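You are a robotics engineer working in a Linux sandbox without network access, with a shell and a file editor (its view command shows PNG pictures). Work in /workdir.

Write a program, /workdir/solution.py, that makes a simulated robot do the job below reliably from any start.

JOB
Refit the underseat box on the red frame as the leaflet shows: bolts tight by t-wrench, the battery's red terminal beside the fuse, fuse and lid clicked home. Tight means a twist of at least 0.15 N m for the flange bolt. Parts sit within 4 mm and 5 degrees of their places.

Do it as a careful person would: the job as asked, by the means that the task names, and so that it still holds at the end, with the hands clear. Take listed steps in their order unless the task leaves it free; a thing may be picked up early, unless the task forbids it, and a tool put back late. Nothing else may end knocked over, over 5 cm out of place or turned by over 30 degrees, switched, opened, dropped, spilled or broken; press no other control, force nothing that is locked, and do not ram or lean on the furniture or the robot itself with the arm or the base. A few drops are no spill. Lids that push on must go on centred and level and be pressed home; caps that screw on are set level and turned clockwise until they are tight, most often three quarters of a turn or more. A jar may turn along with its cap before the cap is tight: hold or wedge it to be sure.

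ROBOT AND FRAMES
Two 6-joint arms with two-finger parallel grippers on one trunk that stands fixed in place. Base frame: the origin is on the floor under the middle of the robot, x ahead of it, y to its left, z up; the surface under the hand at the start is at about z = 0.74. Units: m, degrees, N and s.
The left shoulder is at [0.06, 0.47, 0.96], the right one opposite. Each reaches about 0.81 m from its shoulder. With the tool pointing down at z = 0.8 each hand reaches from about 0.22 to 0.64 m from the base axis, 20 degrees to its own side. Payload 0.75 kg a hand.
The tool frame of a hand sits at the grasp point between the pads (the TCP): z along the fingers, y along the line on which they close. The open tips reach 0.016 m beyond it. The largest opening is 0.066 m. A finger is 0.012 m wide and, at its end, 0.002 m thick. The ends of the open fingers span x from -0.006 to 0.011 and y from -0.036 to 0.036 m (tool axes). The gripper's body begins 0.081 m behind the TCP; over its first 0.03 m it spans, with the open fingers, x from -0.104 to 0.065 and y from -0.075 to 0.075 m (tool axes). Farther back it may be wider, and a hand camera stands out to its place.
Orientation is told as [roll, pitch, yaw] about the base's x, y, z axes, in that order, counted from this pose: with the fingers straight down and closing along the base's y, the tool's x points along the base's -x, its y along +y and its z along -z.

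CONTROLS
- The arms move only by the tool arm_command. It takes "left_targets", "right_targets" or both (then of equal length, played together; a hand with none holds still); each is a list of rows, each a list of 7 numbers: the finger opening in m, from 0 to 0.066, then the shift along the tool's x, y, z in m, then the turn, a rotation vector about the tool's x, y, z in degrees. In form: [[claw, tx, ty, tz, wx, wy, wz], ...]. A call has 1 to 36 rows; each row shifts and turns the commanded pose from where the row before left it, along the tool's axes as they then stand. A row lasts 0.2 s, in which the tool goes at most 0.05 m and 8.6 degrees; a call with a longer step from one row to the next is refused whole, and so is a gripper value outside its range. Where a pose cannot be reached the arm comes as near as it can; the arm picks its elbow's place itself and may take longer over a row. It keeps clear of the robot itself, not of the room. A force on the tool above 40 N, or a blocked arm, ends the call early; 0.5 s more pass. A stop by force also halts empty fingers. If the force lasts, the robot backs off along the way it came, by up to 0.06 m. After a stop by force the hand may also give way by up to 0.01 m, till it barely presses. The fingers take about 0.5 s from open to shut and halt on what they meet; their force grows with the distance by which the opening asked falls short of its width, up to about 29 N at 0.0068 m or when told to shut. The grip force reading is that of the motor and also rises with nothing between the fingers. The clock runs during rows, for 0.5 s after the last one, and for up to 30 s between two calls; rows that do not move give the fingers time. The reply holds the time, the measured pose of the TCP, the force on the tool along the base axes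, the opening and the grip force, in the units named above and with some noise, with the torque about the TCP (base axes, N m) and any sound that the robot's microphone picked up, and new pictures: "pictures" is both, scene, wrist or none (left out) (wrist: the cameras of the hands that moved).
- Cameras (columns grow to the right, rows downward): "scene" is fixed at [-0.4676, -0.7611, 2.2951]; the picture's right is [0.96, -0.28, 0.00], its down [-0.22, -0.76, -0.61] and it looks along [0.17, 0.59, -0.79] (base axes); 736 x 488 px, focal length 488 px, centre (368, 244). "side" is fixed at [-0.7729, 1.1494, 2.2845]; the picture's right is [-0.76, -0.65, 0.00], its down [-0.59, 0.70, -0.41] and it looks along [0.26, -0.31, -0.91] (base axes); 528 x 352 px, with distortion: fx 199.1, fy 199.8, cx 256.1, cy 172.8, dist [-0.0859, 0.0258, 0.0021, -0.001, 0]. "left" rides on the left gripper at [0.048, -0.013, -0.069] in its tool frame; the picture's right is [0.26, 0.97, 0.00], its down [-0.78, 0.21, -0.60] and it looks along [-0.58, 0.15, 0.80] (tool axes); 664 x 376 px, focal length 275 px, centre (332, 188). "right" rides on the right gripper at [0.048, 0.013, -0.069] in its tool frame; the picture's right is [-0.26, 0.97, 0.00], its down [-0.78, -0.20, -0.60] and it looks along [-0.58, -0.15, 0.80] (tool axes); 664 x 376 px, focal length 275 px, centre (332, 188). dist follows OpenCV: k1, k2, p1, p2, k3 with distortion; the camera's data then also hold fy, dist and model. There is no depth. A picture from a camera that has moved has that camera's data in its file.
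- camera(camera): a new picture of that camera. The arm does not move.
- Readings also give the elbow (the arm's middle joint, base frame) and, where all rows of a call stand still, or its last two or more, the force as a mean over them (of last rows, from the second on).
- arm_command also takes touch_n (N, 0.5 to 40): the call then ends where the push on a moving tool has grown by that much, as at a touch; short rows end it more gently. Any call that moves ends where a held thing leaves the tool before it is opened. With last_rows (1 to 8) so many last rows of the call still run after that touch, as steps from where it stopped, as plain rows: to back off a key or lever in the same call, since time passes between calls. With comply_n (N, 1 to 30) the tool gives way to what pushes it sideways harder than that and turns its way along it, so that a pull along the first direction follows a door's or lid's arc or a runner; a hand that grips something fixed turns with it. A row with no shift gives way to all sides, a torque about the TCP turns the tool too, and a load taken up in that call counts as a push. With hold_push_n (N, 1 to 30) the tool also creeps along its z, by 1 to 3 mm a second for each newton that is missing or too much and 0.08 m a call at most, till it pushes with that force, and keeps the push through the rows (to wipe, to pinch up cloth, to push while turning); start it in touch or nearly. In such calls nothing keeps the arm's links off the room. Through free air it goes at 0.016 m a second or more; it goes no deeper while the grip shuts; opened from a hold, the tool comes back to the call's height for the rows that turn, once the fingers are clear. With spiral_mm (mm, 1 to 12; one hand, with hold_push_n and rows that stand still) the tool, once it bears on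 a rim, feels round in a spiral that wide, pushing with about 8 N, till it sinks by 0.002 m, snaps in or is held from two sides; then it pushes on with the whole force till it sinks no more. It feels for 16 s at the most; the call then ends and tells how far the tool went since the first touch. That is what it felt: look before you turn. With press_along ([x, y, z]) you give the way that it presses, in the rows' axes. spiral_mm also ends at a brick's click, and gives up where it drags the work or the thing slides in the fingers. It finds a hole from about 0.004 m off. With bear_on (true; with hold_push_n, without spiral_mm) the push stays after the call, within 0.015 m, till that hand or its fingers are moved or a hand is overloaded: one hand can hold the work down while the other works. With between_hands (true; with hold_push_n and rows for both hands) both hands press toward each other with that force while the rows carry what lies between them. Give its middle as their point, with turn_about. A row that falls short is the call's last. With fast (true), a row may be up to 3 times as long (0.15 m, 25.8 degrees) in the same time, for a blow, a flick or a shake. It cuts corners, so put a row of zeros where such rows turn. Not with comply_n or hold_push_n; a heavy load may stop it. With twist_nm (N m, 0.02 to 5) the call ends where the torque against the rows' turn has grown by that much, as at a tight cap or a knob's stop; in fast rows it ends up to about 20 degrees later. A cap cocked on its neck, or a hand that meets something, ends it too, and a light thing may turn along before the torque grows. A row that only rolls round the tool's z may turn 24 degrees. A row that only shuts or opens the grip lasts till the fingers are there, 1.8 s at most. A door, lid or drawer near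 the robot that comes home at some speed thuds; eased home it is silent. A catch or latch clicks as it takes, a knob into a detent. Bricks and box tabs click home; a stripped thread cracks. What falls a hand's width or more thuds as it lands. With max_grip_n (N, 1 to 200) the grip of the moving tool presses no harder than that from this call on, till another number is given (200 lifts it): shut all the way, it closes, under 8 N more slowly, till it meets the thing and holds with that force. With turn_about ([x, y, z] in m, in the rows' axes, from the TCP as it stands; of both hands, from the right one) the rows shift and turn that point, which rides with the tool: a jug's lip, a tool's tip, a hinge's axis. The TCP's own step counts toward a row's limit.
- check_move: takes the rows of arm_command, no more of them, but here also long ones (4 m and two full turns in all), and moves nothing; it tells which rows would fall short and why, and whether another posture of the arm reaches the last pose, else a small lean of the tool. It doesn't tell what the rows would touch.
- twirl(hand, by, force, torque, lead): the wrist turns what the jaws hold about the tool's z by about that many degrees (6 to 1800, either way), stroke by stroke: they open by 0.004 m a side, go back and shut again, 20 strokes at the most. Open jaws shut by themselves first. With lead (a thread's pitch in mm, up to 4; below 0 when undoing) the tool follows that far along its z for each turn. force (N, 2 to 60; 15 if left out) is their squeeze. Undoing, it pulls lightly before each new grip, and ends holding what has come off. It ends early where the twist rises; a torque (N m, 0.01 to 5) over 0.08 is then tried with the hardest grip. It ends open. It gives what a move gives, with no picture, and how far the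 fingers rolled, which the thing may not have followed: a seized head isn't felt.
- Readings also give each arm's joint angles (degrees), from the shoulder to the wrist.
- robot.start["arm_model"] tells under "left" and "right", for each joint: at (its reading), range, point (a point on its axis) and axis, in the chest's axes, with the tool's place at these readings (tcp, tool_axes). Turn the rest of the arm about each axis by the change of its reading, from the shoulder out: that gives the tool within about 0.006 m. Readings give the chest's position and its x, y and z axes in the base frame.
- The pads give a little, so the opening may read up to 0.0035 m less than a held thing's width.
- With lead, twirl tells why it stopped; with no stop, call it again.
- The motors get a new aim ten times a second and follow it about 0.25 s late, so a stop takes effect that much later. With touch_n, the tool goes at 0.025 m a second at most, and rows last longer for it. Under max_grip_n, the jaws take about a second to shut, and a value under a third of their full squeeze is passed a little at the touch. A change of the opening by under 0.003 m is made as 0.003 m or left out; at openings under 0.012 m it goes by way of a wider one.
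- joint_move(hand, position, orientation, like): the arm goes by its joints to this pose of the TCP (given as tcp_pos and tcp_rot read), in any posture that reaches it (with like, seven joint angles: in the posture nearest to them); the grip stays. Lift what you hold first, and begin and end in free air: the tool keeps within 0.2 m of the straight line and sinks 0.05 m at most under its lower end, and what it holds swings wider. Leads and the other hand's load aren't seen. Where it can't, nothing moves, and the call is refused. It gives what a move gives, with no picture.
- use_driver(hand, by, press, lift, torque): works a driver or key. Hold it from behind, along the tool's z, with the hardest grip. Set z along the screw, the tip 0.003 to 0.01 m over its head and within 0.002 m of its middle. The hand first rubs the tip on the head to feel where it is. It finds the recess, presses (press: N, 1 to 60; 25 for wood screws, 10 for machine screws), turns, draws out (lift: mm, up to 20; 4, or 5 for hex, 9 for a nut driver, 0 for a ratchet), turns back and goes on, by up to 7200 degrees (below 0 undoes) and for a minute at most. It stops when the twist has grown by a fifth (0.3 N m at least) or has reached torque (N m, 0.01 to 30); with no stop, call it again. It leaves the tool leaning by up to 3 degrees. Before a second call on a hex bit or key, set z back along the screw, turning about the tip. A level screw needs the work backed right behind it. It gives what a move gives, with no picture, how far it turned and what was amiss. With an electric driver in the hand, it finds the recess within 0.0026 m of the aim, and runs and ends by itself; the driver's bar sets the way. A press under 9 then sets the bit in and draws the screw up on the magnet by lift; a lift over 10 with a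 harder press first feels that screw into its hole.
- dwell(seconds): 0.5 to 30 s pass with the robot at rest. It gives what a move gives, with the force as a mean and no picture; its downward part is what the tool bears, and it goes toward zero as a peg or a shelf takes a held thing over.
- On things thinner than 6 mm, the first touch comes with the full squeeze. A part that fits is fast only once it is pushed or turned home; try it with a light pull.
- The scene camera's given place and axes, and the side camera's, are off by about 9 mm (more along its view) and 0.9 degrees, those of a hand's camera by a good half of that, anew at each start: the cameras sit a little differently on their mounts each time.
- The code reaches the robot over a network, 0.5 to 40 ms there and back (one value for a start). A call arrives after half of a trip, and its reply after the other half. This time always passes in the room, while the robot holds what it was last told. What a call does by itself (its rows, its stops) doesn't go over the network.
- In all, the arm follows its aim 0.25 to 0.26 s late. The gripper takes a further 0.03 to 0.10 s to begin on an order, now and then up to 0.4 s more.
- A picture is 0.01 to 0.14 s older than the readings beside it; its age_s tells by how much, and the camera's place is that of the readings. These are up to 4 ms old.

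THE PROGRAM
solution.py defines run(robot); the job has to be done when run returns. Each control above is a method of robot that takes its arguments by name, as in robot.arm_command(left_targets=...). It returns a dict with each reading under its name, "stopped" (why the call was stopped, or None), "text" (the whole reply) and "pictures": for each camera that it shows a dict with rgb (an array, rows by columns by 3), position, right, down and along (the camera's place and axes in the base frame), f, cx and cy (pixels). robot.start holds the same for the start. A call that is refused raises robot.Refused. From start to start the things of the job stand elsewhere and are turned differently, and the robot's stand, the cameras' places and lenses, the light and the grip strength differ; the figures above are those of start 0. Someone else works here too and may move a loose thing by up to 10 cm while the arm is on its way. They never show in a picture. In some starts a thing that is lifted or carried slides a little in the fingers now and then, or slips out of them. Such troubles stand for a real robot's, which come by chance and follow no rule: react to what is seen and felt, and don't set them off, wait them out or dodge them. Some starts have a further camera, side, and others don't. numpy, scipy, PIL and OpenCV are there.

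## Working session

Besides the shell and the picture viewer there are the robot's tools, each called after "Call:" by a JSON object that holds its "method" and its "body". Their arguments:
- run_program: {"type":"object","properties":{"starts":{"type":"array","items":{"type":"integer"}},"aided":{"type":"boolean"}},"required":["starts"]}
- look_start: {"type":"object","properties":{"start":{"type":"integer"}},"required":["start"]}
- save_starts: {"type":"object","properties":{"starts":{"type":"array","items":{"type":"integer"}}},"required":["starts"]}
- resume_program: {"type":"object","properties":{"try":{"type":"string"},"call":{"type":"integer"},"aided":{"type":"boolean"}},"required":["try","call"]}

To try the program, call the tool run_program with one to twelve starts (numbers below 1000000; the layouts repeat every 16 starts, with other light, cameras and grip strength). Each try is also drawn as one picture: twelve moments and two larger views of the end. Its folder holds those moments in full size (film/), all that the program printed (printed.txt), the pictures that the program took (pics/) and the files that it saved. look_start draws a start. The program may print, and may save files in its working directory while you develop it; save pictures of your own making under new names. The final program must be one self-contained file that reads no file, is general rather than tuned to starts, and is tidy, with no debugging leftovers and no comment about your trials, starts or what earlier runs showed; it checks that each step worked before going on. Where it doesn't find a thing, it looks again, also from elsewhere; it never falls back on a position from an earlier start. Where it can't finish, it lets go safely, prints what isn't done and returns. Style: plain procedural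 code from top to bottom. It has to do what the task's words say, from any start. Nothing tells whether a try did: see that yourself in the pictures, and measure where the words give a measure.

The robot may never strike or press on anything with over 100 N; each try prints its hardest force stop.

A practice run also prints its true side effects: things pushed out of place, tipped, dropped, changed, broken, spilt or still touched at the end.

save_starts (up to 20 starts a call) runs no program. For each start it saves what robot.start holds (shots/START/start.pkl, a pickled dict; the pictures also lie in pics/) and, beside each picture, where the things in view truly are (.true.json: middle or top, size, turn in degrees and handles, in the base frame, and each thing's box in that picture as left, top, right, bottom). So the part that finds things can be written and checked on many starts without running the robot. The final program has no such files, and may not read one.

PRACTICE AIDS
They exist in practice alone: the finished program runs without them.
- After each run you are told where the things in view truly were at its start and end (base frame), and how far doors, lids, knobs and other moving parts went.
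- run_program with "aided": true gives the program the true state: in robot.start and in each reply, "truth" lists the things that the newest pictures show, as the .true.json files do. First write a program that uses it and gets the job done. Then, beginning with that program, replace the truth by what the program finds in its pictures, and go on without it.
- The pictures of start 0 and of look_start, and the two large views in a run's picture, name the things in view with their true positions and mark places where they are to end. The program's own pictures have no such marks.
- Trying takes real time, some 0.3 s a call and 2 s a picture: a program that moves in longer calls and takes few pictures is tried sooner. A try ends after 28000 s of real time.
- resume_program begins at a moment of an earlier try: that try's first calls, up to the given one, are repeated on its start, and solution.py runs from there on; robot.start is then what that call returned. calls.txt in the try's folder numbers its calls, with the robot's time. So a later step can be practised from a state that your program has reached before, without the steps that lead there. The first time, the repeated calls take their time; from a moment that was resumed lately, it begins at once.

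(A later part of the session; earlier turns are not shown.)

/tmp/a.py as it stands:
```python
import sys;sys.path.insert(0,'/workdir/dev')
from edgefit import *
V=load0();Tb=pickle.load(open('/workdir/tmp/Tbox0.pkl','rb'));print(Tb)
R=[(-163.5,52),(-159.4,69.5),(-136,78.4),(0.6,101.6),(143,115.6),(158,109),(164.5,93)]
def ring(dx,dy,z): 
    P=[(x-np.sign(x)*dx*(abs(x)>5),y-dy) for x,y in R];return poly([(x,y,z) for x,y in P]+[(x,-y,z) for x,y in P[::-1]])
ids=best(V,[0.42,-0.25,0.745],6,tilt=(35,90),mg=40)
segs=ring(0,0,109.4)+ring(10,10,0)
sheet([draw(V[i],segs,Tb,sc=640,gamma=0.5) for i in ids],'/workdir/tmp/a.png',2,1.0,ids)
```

```bash
cd /workdir; cat runs/026_*/printed.txt | cut -c1-240 | head -60; cat dev/w0.py
```

```text
[5] wide t 538 az -89.3 tip [ 0.5 -2.8  3.2] F [-2.1, 0.2, -1.0] M [-0.17, -0.03, -0.04] gap 0.0655 ([0.445, 0.232, 0.948], -156.0, 0)
[10] wide t 543 az -29.9 tip [ 0.4 -1.4  1.3] F [2.1, -0.2, -1.8] M [0.09, 0.08, -0.07] gap 0.0655 ([0.445, 0.232, 0.948], -156.0, 0)
[13] wide t 546 az 26.0 tip [-0.5  0.3  2.8] F [-3.2, 6.2, 1.8] M [-0.11, 0.22, -0.2] gap 0.0655 ([0.445, 0.232, 0.948], -156.0, 0)
[19] high t 551 az 26.0 tip [ 0.  -0.2 -0.9] F [-0.3, 1.5, -1.3] M [-0.02, 0.14, -0.22] gap 0.0655 ([0.445, 0.232, 0.948], -156.0, 0)
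[22] shut t 553 az 26.1 tip [-0.3 -0.1 -0.9] F [-0.5, 1.2, -0.4] M [0.07, -0.09, -0.05] gap 0.0088 ([0.445, 0.232, 0.947], -154.0, 0)
[24] lever 24 t 553 az 24.5 tip [ 0.6 -0.7 -0.9] F [4.6, -9.1, 0.6] M [0.04, -0.13, 0.31] gap 0.0088 ([0.445, 0.231, 0.947], -155.0, 0)
[26] lever 22 t 554 az 22.5 tip [ 0.3 -1.  -0.7] F [3.9, -9.5, 0.5] M [0.09, -0.15, 0.3] gap 0.0088 ([0.445, 0.231, 0.948], -157.0, 0)
[28] lever 20 t 555 az 20.5 tip [ 0.2 -1.4 -0.7] F [2.9, -8.5, -0.4] M [0.01, -0.09, 0.39] gap 0.0088 ([0.445, 0.232, 0.947], -159.0, 0)
[31] lever 18 t 556 az 18.9 tip [ 0.4 -1.1 -0.8] F [4.1, -8.5, 0.6] M [0.01, -0.1, 0.45] gap 0.0088 ([0.445, 0.232, 0.947], -160.0, 0)
[33] lever 16 t 556 az 16.7 tip [ 0.9 -1.  -0.6] F [3.1, -8.5, 0.1] M [-0.01, -0.07, 0.41] gap 0.0088 ([0.445, 0.232, 0.947], -162.0, 0)
[35] lever 14 t 557 az 14.6 tip [ 0.3 -0.9 -0.9] F [2.8, -8.4, -0.3] M [-0.03, -0.07, 0.51] gap 0.0088 ([0.445, 0.232, 0.947], -164.0, 0)
[37] lever 12 t 558 az 12.6 tip [ 1.  -0.6 -0.9] F [1.7, -7.4, 0.6] M [-0.01, -0.08, 0.53] gap 0.0088 ([0.445, 0.232, 0.947], -166.0, 0)
[39] lever 10 t 559 az 10.5 tip [ 1.  -1.4 -0.5] F [2.2, -7.7, -0.2] M [-0.04, -0.09, 0.55] gap 0.0088 ([0.445, 0.232, 0.947], -167.0, 0)
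[42] lever 8 t 560 az 8.4 tip [ 1.  -1.1 -0.9] F [2.6, -7.8, 0.3] M [-0.03, -0.16, 0.5] gap 0.0088 ([0.445, 0.232, 0.947], -169.0, 0)
[44] lever 6 t 561 az 6.7 tip [ 0.9 -1.2 -0.9] F [1.5, -7.3, -0.6] M [0.03, -0.25, 0.54] gap 0.0091 ([0.445, 0.232, 0.947], -170.0, 0)
[46] lever 4 t 561 az 4.5 tip [ 0.3 -0.6 -0.8] F [2.8, -8.3, -0.4] M [-0.07, -0.12, 0.57] gap 0.0091 ([0.445, 0.232, 0.947], -172.0, 0)
[48] lever 2 t 562 az 2.5 tip [ 0.9 -1.2 -0.9] F [0.3, -7.2, 0.2] M [-0.04, -0.12, 0.59] gap 0.0091 ([0.445, 0.232, 0.947], -174.0, 0)
[50] lever 0 t 563 az 0.7 tip [ 0.8 -1.2 -0.8] F [1.8, -7.8, 0.4] M [-0.04, -0.21, 0.58] gap 0.0091 ([0.445, 0.232, 0.947], -176.0, 0)
[53] lever -2 t 564 az -1.7 tip [ 1.5 -1.9 -0.8] F [0.1, -6.7, -0.6] M [-0.03, -0.17, 0.66] gap 0.0091 ([0.445, 0.232, 0.947], -177.0, 0)
[55] lever -4 t 564 az -3.4 tip [ 1.1 -1.6 -0.9] F [1.5, -8.0, 0.2] M [-0.05, -0.25, 0.6] gap 0.0095 ([0.445, 0.232, 0.947], -179.0, 0)
[57] lever -6 t 565 az -5.4 tip [ 0.9 -2.1 -1. ] F [1.5, -7.0, -0.4] M [-0.07, -0.26, 0.7] gap 0.0095 ([0.445, 0.232, 0.947], -179.0, 0)
[59] lever -8 t 566 az -7.3 tip [ 0.8 -2.  -0.8] F [2.0, -7.1, 0.7] M [-0.09, -0.2, 0.68] gap 0.0095 ([0.445, 0.232, 0.947], 179.0, 0)
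[61] lever -10 t 567 az -9.6 tip [ 1.  -3.  -0.8] F [-0.1, -7.0, -0.4] M [-0.07, -0.09, 0.71] gap 0.0095 ([0.445, 0.232, 0.947], 176.0, 0)
[64] lever -12 t 568 az -11.6 tip [ 1.7 -3.5 -0.6] F [0.2, -5.9, 0.5] M [-0.13, -0.04, 0.73] gap 0.0095 ([0.446, 0.232, 0.947], 174.0, 0)
[66] lever -14 t 568 az -13.6 tip [ 1.1 -2.2 -0.7] F [1.6, -6.1, 0.5] M [-0.04, 0.03, 0.62] gap 0.0095 ([0.446, 0.232, 0.947], 173.0, 0)
[68] lever -16 t 569 az -15.7 tip [ 1.6 -3.3 -0.8] F [-0.6, -4.7, 0.4] M [-0.16, 0.0, 0.78] gap 0.0095 ([0.446, 0.232, 0.947], 170.0, 1)
[70] lever -18 t 570 az -17.5 tip [ 1.5 -2.9 -0.6] F [1.6, -6.4, -0.5] M [-0.15, -0.2, 0.79] gap 0.0095 ([0.446, 0.232, 0.947], 169.0, 0)
[72] lever -20 t 571 az -19.7 tip [ 1.  -1.9 -0.9] F [0.6, -6.0, 0.2] M [-0.2, -0.31, 0.83] gap 0.0095 ([0.446, 0.232, 0.947], 166.0, 1)
[75] lever -22 t 571 az -21.8 tip [ 0.4 -1.6 -1.6] F [2.0, -5.7, 0.5] M [-0.19, -0.26, 0.81] gap 0.0095 ([0.446, 0.232, 0.947], 164.0, 1)
[77] lever -24 t 572 az -23.6 tip [ 0.9 -2.7 -0.9] F [-0.4, -5.4, 0.1] M [-0.11, -0.02, 0.84] gap 0.0095 ([0.446, 0.232, 0.947], 163.0, 1)
[79] lever -26 t 573 az -25.6 tip [ 0.5 -2.8 -1.3] F [2.3, -5.7, -0.7] M [-0.26, -0.35, 0.79] gap 0.0095 ([0.446, 0.232, 0.947], 161.0, 1)
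[81] lever -28 t 574 az -27.6 tip [ 1.  -2.8 -0.7] F [0.3, -4.8, -0.1] M [-0.12, 0.0, 0.84] gap 0.0095 ([0.446, 0.232, 0.947], 158.0, 1)
[83] lever -30 t 574 az -29.7 tip [ 0.8 -2.9 -0.9] F [-0.9, -3.8, 0.4] M [-0.14, -0.01, 0.87] gap 0.0095 ([0.446, 0.232, 0.947], 157.0, 1)
[85] ease t 576 az -29.7 tip [ 0.8 -3.  -0.7] F [-6.0, 2.0, 1.4] M [0.09, 0.14, 0.49] gap 0.0095 ([0.446, 0.232, 0.947], 156.0, 1)
[88] open t 578 az -29.7 tip [ 0.9 -2.8 -0.8] F [-0.5, 0.6, -0.6] M [-0.13, -0.13, 0.08] gap 0.0661 ([0.445, 0.232, 0.948], 159.0, 0)
FRAME0=pose(rz(-90),[0.4938,0.0475,0.74])
def world0():
    for h in HANDS: ARM[h]['base'],ARM[h]['offsets'],ARM[h]['mount']=[np.array(a) for a in CAL0[h]]
    F=FRAME0;I=np.eye(4)
    WORLD['frame']=[block(F,(-200,-160),(-78,78),(0,124)),block(F,(160,200),(-112,112),(0,124)),block(F,(-205,205),(-135,135),(0,12))]+[block(F@shift([0,s*0.1,0])@pose(rz(s*a)),xs,sorted((-4*s,22*s)),(0,124)) for s in(1,-1) for a,xs in((5.6,(0,170)),(9.6,(-170,0)))]+[block(F,(-58,-53),(-90,90),(0,114))]
    WORLD['rack']=[block(I,(357,417),(286,496),(740,748)),block(I,(373,401),(303,445),(740,761.5))]
    WORLD['stand']=[block(I,(366,426),(503,571),(740,750)),block(I,(378,414),(519,555),(740,797))]
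    WORLD['wrench']=[block(I,(391,401),(532,542),(790,913)),block(I,(306,486),(532,542),(903,913))]
    WORLD['battery']=[block(pose(rz(-114),[0.5455,0.349,0.74]),(-20,20),(-57,57),(0,94))]
    WORLD['lid']=[block(pose(rz(169),[0.598,0.503,0.74]),(-53,53),(-87,87),(0,4)),block(pose(rz(169),[0.598,0.503,0.74]),(15,25),(-26,26),(0,19))]
    WORLD['fuse']=[block(shift([0.308,0.22,0.74]),(-20,20),(-20,20),(0,17))]
    WORLD['room']=[block(pose(rz(2)@ry(-54),[0.693,0.382,0.74]),(0,330),(-212,212),(-200,3)),block(I,(-600,510),(-1000,-620),(0,2000)),block(I,(-150,60),(-100,100),(0,1500))]
    NOW['spots']=np.array([(x,y,0.74) for x in np.arange(0.288,0.75,0.015) for y in np.arange(-0.55,0.59,0.02)])
```

```bash
cd /workdir; ls; ls src dev tmp | head -120; wc -l src/*.py; cat dev/mk.sh
```

```text
dev
pics
runs
shots
solution.py
src
start0
tmp
dev:
ba0.py
ba1.py
base0.py
bx.py
c0.py
c1.py
cal0.py
cv.py
dbg.py
e1.py
e10.py
e11.py
e12.py
e13.py
e14.py
e15.py
e16.py
e17.py
e18.py
e19.py
e2.py
e20.py
e21.py
e22.py
e23.py
e24.py
e3.py
e4.py
e5.py
e6.py
e7.py
e8.py
e9.py
edgefit.py
fit0.py
k2.py
k3.py
kba.py
kin.py
lay.py
ld.py
mk.sh
mont.py
mot0.py
mot1.py
off.py
old_p6.py
ortho.py
sh.py
sub.py
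sv.py
truth.py
w0.py
w1.py

src:
p1.py
p2.py
p3.py
p4.py
p5.py
p6.py
p7.py
p7a.py
p7b.py
p8.py

tmp:
Tbox0.pkl
a.png
b.png
ba_004_start0.pkl
ba_all0.pkl
cal0.pkl
cal_0.pkl
cal_1.pkl
cal_10.pkl
cal_11.pkl
cal_12.pkl
cal_13.pkl
cal_14.pkl
cal_15.pkl
cal_17.pkl
cal_18.pkl
cal_19.pkl
cal_2.pkl
cal_20.pkl
cal_3.pkl
cal_4.pkl
cal_5.pkl
cal_6.pkl
cal_7.pkl
cal_8.pkl
cal_9.pkl
e_battery.png
e_bolt.png
e_box.png
e_frame.png
e_fuse.png
e_lid.png
e_wrench.png
fr.pkl
kba_full.pkl
kba_grav+intr+base.pkl
kba_grav+intr+s+f1.pkl
kba_grav+intr.pkl
kba_grav.pkl
kba_off.pkl
m_left_0.png
m_left_12.png
m_left_6.png
m_right_0.png
m_right_12.png
m_right_6.png
m_scene_0.png
m_scene_12.png
m_scene_6.png
m_side_0.png
m_side_12.png
  232 src/p1.py
  131 src/p2.py
  134 src/p3.py
  213 src/p4.py
   78 src/p5.py
  149 src/p6.py
   20 src/p7.py
   88 src/p7a.py
   46 src/p7b.py
  116 src/p8.py
 1207 total
#!/bin/bash
# usage: mk.sh [dev modules...]  -> solution.py = src/p*.py + dev modules
cd /workdir; f=""; for a in "$@"; do f="$f dev/$a.py"; done; cat src/p*.py $f > solution.py; python -c "import ast;ast.parse(open('solution.py').read())"
```

```bash
cd /workdir; cat src/p1*.py src/p2*.py
```

```text
"""Refit the underseat box on the red frame: box, four bolts, battery, fuse, lid."""
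from itertools import combinations, product

import cv2
import numpy as np
import scipy.sparse as sparse
from scipy.sparse.csgraph import connected_components, dijkstra
from scipy.spatial.distance import cdist
from scipy.spatial.transform import Rotation

MM = 0.001
X, Y, Z = np.eye(3)
HANDS = ('left', 'right')
OTHER = {'left': 'right', 'right': 'left'}
SIDE = {'left': 1, 'right': -1}
RANDOM = np.random.default_rng(0)

NOW = {}      # the robot, its last readings and the height of the table
ARM = {}      # for each hand: its calibration, its last order and what it holds
PLACE = {}    # for each thing: its pose
WORLD = {}    # for each thing: the blocks that the arms have to keep clear of


class Failed(Exception):
    """A step could not be done."""


# ---------------------------------------------------------------- geometry

def unit(v):
    return np.asarray(v, float) / np.linalg.norm(v, axis=-1, keepdims=True)


def rot(axis, degrees):
    return Rotation.from_rotvec(np.asarray(axis, float) * np.radians(degrees)).as_matrix()


def rz(degrees):
    c, s = np.cos(np.radians(degrees)), np.sin(np.radians(degrees))
    return np.array([[c, -s, 0], [s, c, 0], [0, 0, 1]])


def ry(degrees):
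    c, s = np.cos(np.radians(degrees)), np.sin(np.radians(degrees))
    return np.array([[c, 0, s], [0, 1, 0], [-s, 0, c]])


def rvec(R):
    return np.degrees(Rotation.from_matrix(R).as_rotvec())


def pose(R, p=(0, 0, 0)):
    T = np.eye(4)
    T[:3, :3], T[:3, 3] = R, p
    return T


def shift(p):
    return pose(np.eye(3), p)


def up(height):
    return shift(Z * height)


def about(point, R):
    return shift(point) @ pose(R) @ shift(-np.asarray(point))


def inv(T):
    return pose(T[:3, :3].T, -T[:3, :3].T @ T[:3, 3])


def at(T, points):
    return np.asarray(points, float) @ T[:3, :3].T + T[:3, 3]


def twist(v):
    """The pose for a shift in mm and a rotation vector in degrees."""
    return pose(rot(v[3:], 1), np.asarray(v[:3]) * MM)


def apart(A, B):
    return np.linalg.norm(A[:3, 3] - B[:3, 3])


def angle(A, B):
    cosine = (np.sum(A[:3, :3] * B[:3, :3]) - 1) / 2
    return np.degrees(np.arccos(np.clip(cosine, -1, 1)))


def between(A, B, t):
    R = rot(rvec(B[:3, :3] @ A[:3, :3].T), t) @ A[:3, :3]
    return pose(R, A[:3, 3] + t * (B - A)[:3, 3])


def bearing(v):
    return np.degrees(np.arctan2(v[1], v[0]))


def slant(v):
    """The angle between a direction and the vertical."""
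    return np.degrees(np.arctan2(np.hypot(v[0], v[1]), v[2]))


def wrap(degrees, period=360):
    return (np.asarray(degrees) + period / 2) % period - period / 2


def level(T):
    return pose(rz(bearing(T[:3, 0])), T[:3, 3])


# -------------------------------------------------------------- kinematics

DOWN = np.diag([-1.0, 1, -1])
SHOULDER = {h: np.array([0.06, 0.47 * SIDE[h], 0.96]) for h in HANDS}
JOINT_SIGN = {'left': np.array([-1.0, 1, 1, -1, 1, -1]), 'right': np.ones(6)}
UPPER_ARM, FOREARM, HAND = np.array([0.0595, 0, 0.3]), 0.3, 0.1998
LOWEST = np.array([-175, -104, 2, -175, -105, -175])
HIGHEST = np.array([175, 70, 178, 175, 126, 175])
AHEAD = np.array([0, 9, 130, 0, 41, 0])    # in this posture the fingertips are about where they are read
STIFFNESS = np.array([300, 250, 250, 65, 110, 10])
PAD = np.array([2.7, 0, 12]) * MM    # middle of the fingertips' pads in the tool frame
MOUNT = {h: pose(Rotation.from_matrix([[0.2565 * s, -0.7752, -0.5772], [0.9666, 0.2057 * s, 0.1532 * s],
                                       [0, -0.5972, 0.8021]]).as_matrix(), [0.0477, -0.0127 * s, -0.0697])
         for h, s in SIDE.items()}    # each hand's camera in its tool frame, by design


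def pointing(azimuth, tilt, roll=0):
    """The tool leaning from straight down toward an azimuth; with no roll its camera is low."""
    return rz(azimuth) @ ry(-tilt) @ DOWN @ rz(roll)


def chain(h, q):
    """The joints' axes, a point on each of them, and the pose of the tool."""
    R1 = rz(q[0])
    R2 = R1 @ ry(q[1])
    R3 = R2 @ ry(q[2])
    R4 = R3 @ rz(q[3])
    R5 = R4 @ ry(q[4])
    elbow = SHOULDER[h] + R2 @ UPPER_ARM
    wrist = elbow + R3[:, 2] * FOREARM
    axes = np.array([Z, R1[:, 1], R2[:, 1], R3[:, 2], R4[:, 1], R5[:, 2]])
    points = np.array([SHOULDER[h], SHOULDER[h], elbow, wrist, wrist, wrist])
    return axes, points, pose(R5 @ rz(q[5]), wrist + R5[:, 2] * HAND)


def fk(h, q):
    return chain(h, q)[2]


def ik(h, T, near, margin):
    """The joint angles nearest to `near` that reach T, or None."""
    w = T[:3, 3] - T[:3, 2] * HAND - SHOULDER[h]
    upper, crank = np.linalg.norm(UPPER_ARM), slant(UPPER_ARM)
    cosine = (w @ w - upper ** 2 - FOREARM ** 2) / (2 * upper * FOREARM)
    if abs(cosine) > 1 - margin * 0.006:
        return None
    bend = np.arccos(min(cosine, 1))
    lead = np.degrees(np.arctan2(FOREARM * np.sin(bend), upper + FOREARM * cosine))
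    arm = [bearing(w), slant(w) - lead - crank, np.degrees(bend) + crank]
    M = (rz(arm[0]) @ ry(arm[1] + arm[2])).T @ T[:3, :3]
    a, b, c = bearing(M[:, 2]), slant(M[:, 2]), bearing([-M[2, 0], M[2, 1]])
    both = [np.array(arm + [a, b, c]), np.array(arm + [wrap(a + 180), -b, wrap(c + 180)])]
    fit = [q for q in both if np.all(q > LOWEST + margin) and np.all(q < HIGHEST - margin)]
    return min(fit, key=lambda q: np.abs(q - near).sum(), default=None)


def read_pose(h):
    R = Rotation.from_euler('xyz', NOW['read'][h + '_tcp_rot'], degrees=True).as_matrix()
    return pose(R @ DOWN, NOW['read'][h + '_tcp_pos'])


def joints(h):
    """The joint angles as read, made finer by the reading of the tool's pose."""
    q = np.delete(NOW['read'][h + '_joint angles'], 2) * JOINT_SIGN[h]
    fine = ik(h, read_pose(h), q, -10)
    return fine if fine is not None and np.abs(fine - q).max() < 0.15 else q


def opening(h):
    return NOW['read'][h + '_finger_gap']


def actual(h, q):
    """The true joint angles at these readings: the pose that is read is shifted, and the joints' zeros are off."""
    return ik(h, shift(ARM[h]['bias']) @ fk(h, q), q, -90) + ARM[h]['offsets']


def tool_at(h, q):
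    """Where the tool truly is at these joint readings."""
    return ARM[h]['base'] @ fk(h, actual(h, q))


def here(h):
    return tool_at(h, joints(h))


def goal(h):
    return tool_at(h, ARM[h]['q'])


def solve(h, T, near=None, margin=3):
    """The joint readings at which the tool truly is at T, or None."""
    arm = ARM[h]
    q = ik(h, inv(arm['base']) @ T, arm['q'] if near is None else near, margin)
    return None if q is None else ik(h, shift(-arm['bias']) @ fk(h, q - arm['offsets']), q, 0.5)


def arc(h, q0, q1, step=0.035, turn=7):
    """Even steps of the joints from q0 to q1."""
    Ts = [fk(h, q) for q in np.linspace(q0, q1, 7)]
    longest = max(max(apart(A, B) / step, angle(A, B) / turn) for A, B in zip(Ts, Ts[1:]))
    return list(np.linspace(q0, q1, int(6 * longest) + 2)[1:])


def trace(h, q0, poses):
    """The joint angles along some poses of the tool, or None if one can't be reached."""
    qs = [q0]
    for T in poses:
        q = solve(h, T, qs[-1], 1.5)
        if q is None or np.abs(q - qs[-1]).max() > 35:
            return None
        qs.append(q)
    return qs[1:]


def straight(h, q0, B, step=0.02, turn=6):
    A = tool_at(h, q0)
    n = int(max(apart(A, B) / step, angle(A, B) / turn)) + 1
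    return trace(h, q0, [between(A, B, (i + 1) / n) for i in range(n)])


# ------------------------------------------------- driving the soft joints

def call(control, **arguments):
    reply = getattr(NOW['robot'], control)(**arguments)
    if 'left_tcp_pos' in reply:
        NOW['read'] = reply
    return reply


def torques(h, q, force, point):
    """The joint torques from a force on a point that is given in the tool frame."""
    axes, points, T = chain(h, q)
    return np.cross(axes, at(T, point) - points) @ force


def aim(h, q, way=0, force=None):
    """The aim that holds the joints at q against gravity, and against friction on their way."""
    axes, points, T = chain(h, q)
    shoulder, elbow, wrist = points[1:4]
    links = ((0.8, 0.3 * shoulder + 0.7 * elbow, 2), (0.35, 0.65 * elbow + 0.35 * wrist, 3),
             (0.45, 0.15 * elbow + 0.85 * wrist, 4), (0.85, wrist + 0.07 * T[:3, 2], 6))
    own = np.zeros(6)
    for mass, centre, n in links:
        own[:n] -= 9.81 * mass * np.cross(axes[:n], centre - points[:n])[:, 2]
    load = torques(h, q, -9.81 * ARM[h]['mass'] * Z, ARM[h]['centre'])
    push = 0 if force is None else torques(h, q, force, ARM[h]['contact'])
    sag = own * [0, 0.125, 0.15, 0.5, 0.3, 0] + np.degrees((load - push) / STIFFNESS)
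    friction = [0.13, 0.19, 0.12, 0.22, 0.25, 0.11] + np.abs(own + load) * [0, 0.08, 0.083, 0.12, 0, 0]
    return q - sag + friction * way


def send(h, aims, gap=None, **options):
    """Play a list of joint aims as rows; `gap` is one opening, or one for each aim."""
    arm, rows = ARM[h], []
    gaps = np.broadcast_to(arm['gap'] if gap is None else gap, len(aims))
    for q, claw in zip(aims, gaps):
        A, B = fk(h, arm['aim']), fk(h, q)
        n = int(max(apart(A, B) / 0.04, angle(A, B) / 7.5)) + 1
        for step in np.linspace(arm['aim'], q, n + 1)[1:]:
            B = fk(h, step)
            D, A = inv(A) @ B, B
            rows.append([float(x) for x in (claw, *D[:3, 3], *rvec(D[:3, :3]))])
        arm['aim'], arm['gap'] = q, claw
    for i in range(0, len(rows), 36):
        reply = call('arm_command', **{h + '_targets': rows[i:i + 36]}, **options)
        if reply['stopped'] or 'out of reach' in reply['text']:
            resync(h)
            return False
    return True


def resync(h):
    """Order the pose in which the arm is, so that the running sum of the rows is known again."""
    arm = ARM[h]
    arm['q'] = joints(h)
    arm['aim'] = aim(h, arm['q'])
    T = fk(h, arm['aim'])
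    turn = Rotation.from_matrix(T[:3, :3] @ DOWN).as_euler('xyz', degrees=True)
    like = np.insert(arm['q'] * JOINT_SIGN[h], 2, 0)
    call('joint_move', hand=h, position=T[:3, 3].tolist(), orientation=turn.tolist(), like=like.tolist())


def follow(h, qs, gap=None, force=None, **options):
    """Lead the joints through qs, taking up their friction on the way and easing off at the end."""
    last, way, aims = joints(h), np.zeros(6), []
    for q in qs:
        moves = np.abs(q - last) > 0.03
        way, last = np.where(moves, np.sign(q - last), way), np.where(moves, q, last)
        aims.append(aim(h, q, 0.85 * way, force))
    ARM[h]['q'] = qs[-1]
    return send(h, aims + [aims[-1], aim(h, qs[-1], 0, force)], gap, **options)


def learn(h, gain=0.2):
    """The sum of the rows drifts: after a move in free air, correct it by where the arm came to rest."""
    ARM[h]['aim'] = ARM[h]['aim'] + gain * np.clip(joints(h) - ARM[h]['q'], -2, 2)


def line(h, T, gap=None, step=0.02, turn=6, **options):
    qs = straight(h, ARM[h]['q'], T, step, turn)
    if qs is None:
        raise Failed('a straight move is out of reach')
    return follow(h, qs, gap, **options)


def grip(h, gap, rows=2, **options):
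    send(h, [ARM[h]['aim']] * rows, gap, **options)
    return opening(h)


def settle(h, T, point=PAD, tolerance=0.0005, lever=0.012, tries=8):
    """Bring the tool to T by small pushes on a few joints at a time. What counts is the place of
    `point`, its height less than the rest, and the turn as it shows on an arm of length `lever`."""
    weight, boost = np.array([1, 1, 0.5]), np.full(6, 0.7)
    scatter = np.array([0.2, 0.35, 0.3, 0.2, 0.2, 0.1]) * MM
    for attempt in range(tries + 1):
        q = joints(h)
        now = tool_at(h, q)
        error = np.r_[(at(T, point) - at(now, point)) * weight, lever * np.radians(rvec((T @ inv(now))[:3, :3]))]
        if np.linalg.norm(error) < tolerance or attempt == tries:
            break
        J = np.radians(np.r_[[torques(h, q, row, point) for row in np.diag(weight)], lever * chain(h, q)[0].T])
        plans = []
        for some in (list(c) for n in range(1, 6) for c in combinations(range(6), n)):
            dq = np.zeros(6)
            dq[some] = np.linalg.solve(J[:, some].T @ J[:, some] + 1e-7 * np.eye(len(some)), J[:, some].T @ error)
            plans.append((np.sum((error - J @ dq) ** 2) + 1e-7 * dq @ dq + np.sum(scatter[some] ** 2), dq))
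        dq = min(plans, key=lambda plan: plan[0])[1]
        ARM[h]['q'] = q + dq
        send(h, [aim(h, q + dq, np.sign(dq) * boost)] * 2 + [aim(h, q + dq)])
        done = np.divide(joints(h) - q, dq, out=np.ones(6), where=dq != 0)
        boost += 0.12 * (done < 0.5) - 0.1 * (done > 1.5)
        learn(h, 0.3)
    ARM[h]['q'] = q
    return np.linalg.norm(error) < tolerance


def hold(h, points=(), mass=0, centre=PAD, contact=PAD):
    """Note what a hand holds: its outline, mass, centre and bearing point, in the tool frame."""
    ARM[h].update(held=np.reshape(points, (-1, 3)), mass=mass, centre=centre, contact=contact)


def begin(robot):
    NOW.update(robot=robot, read=robot.start, table=0.74)
    WORLD.clear()
    for h in HANDS:
        ARM[h] = dict(gap=0.066, base=np.eye(4), bias=np.zeros(3), offsets=np.zeros(6), mount=MOUNT[h], thing=None)
        hold(h)
        resync(h)
```

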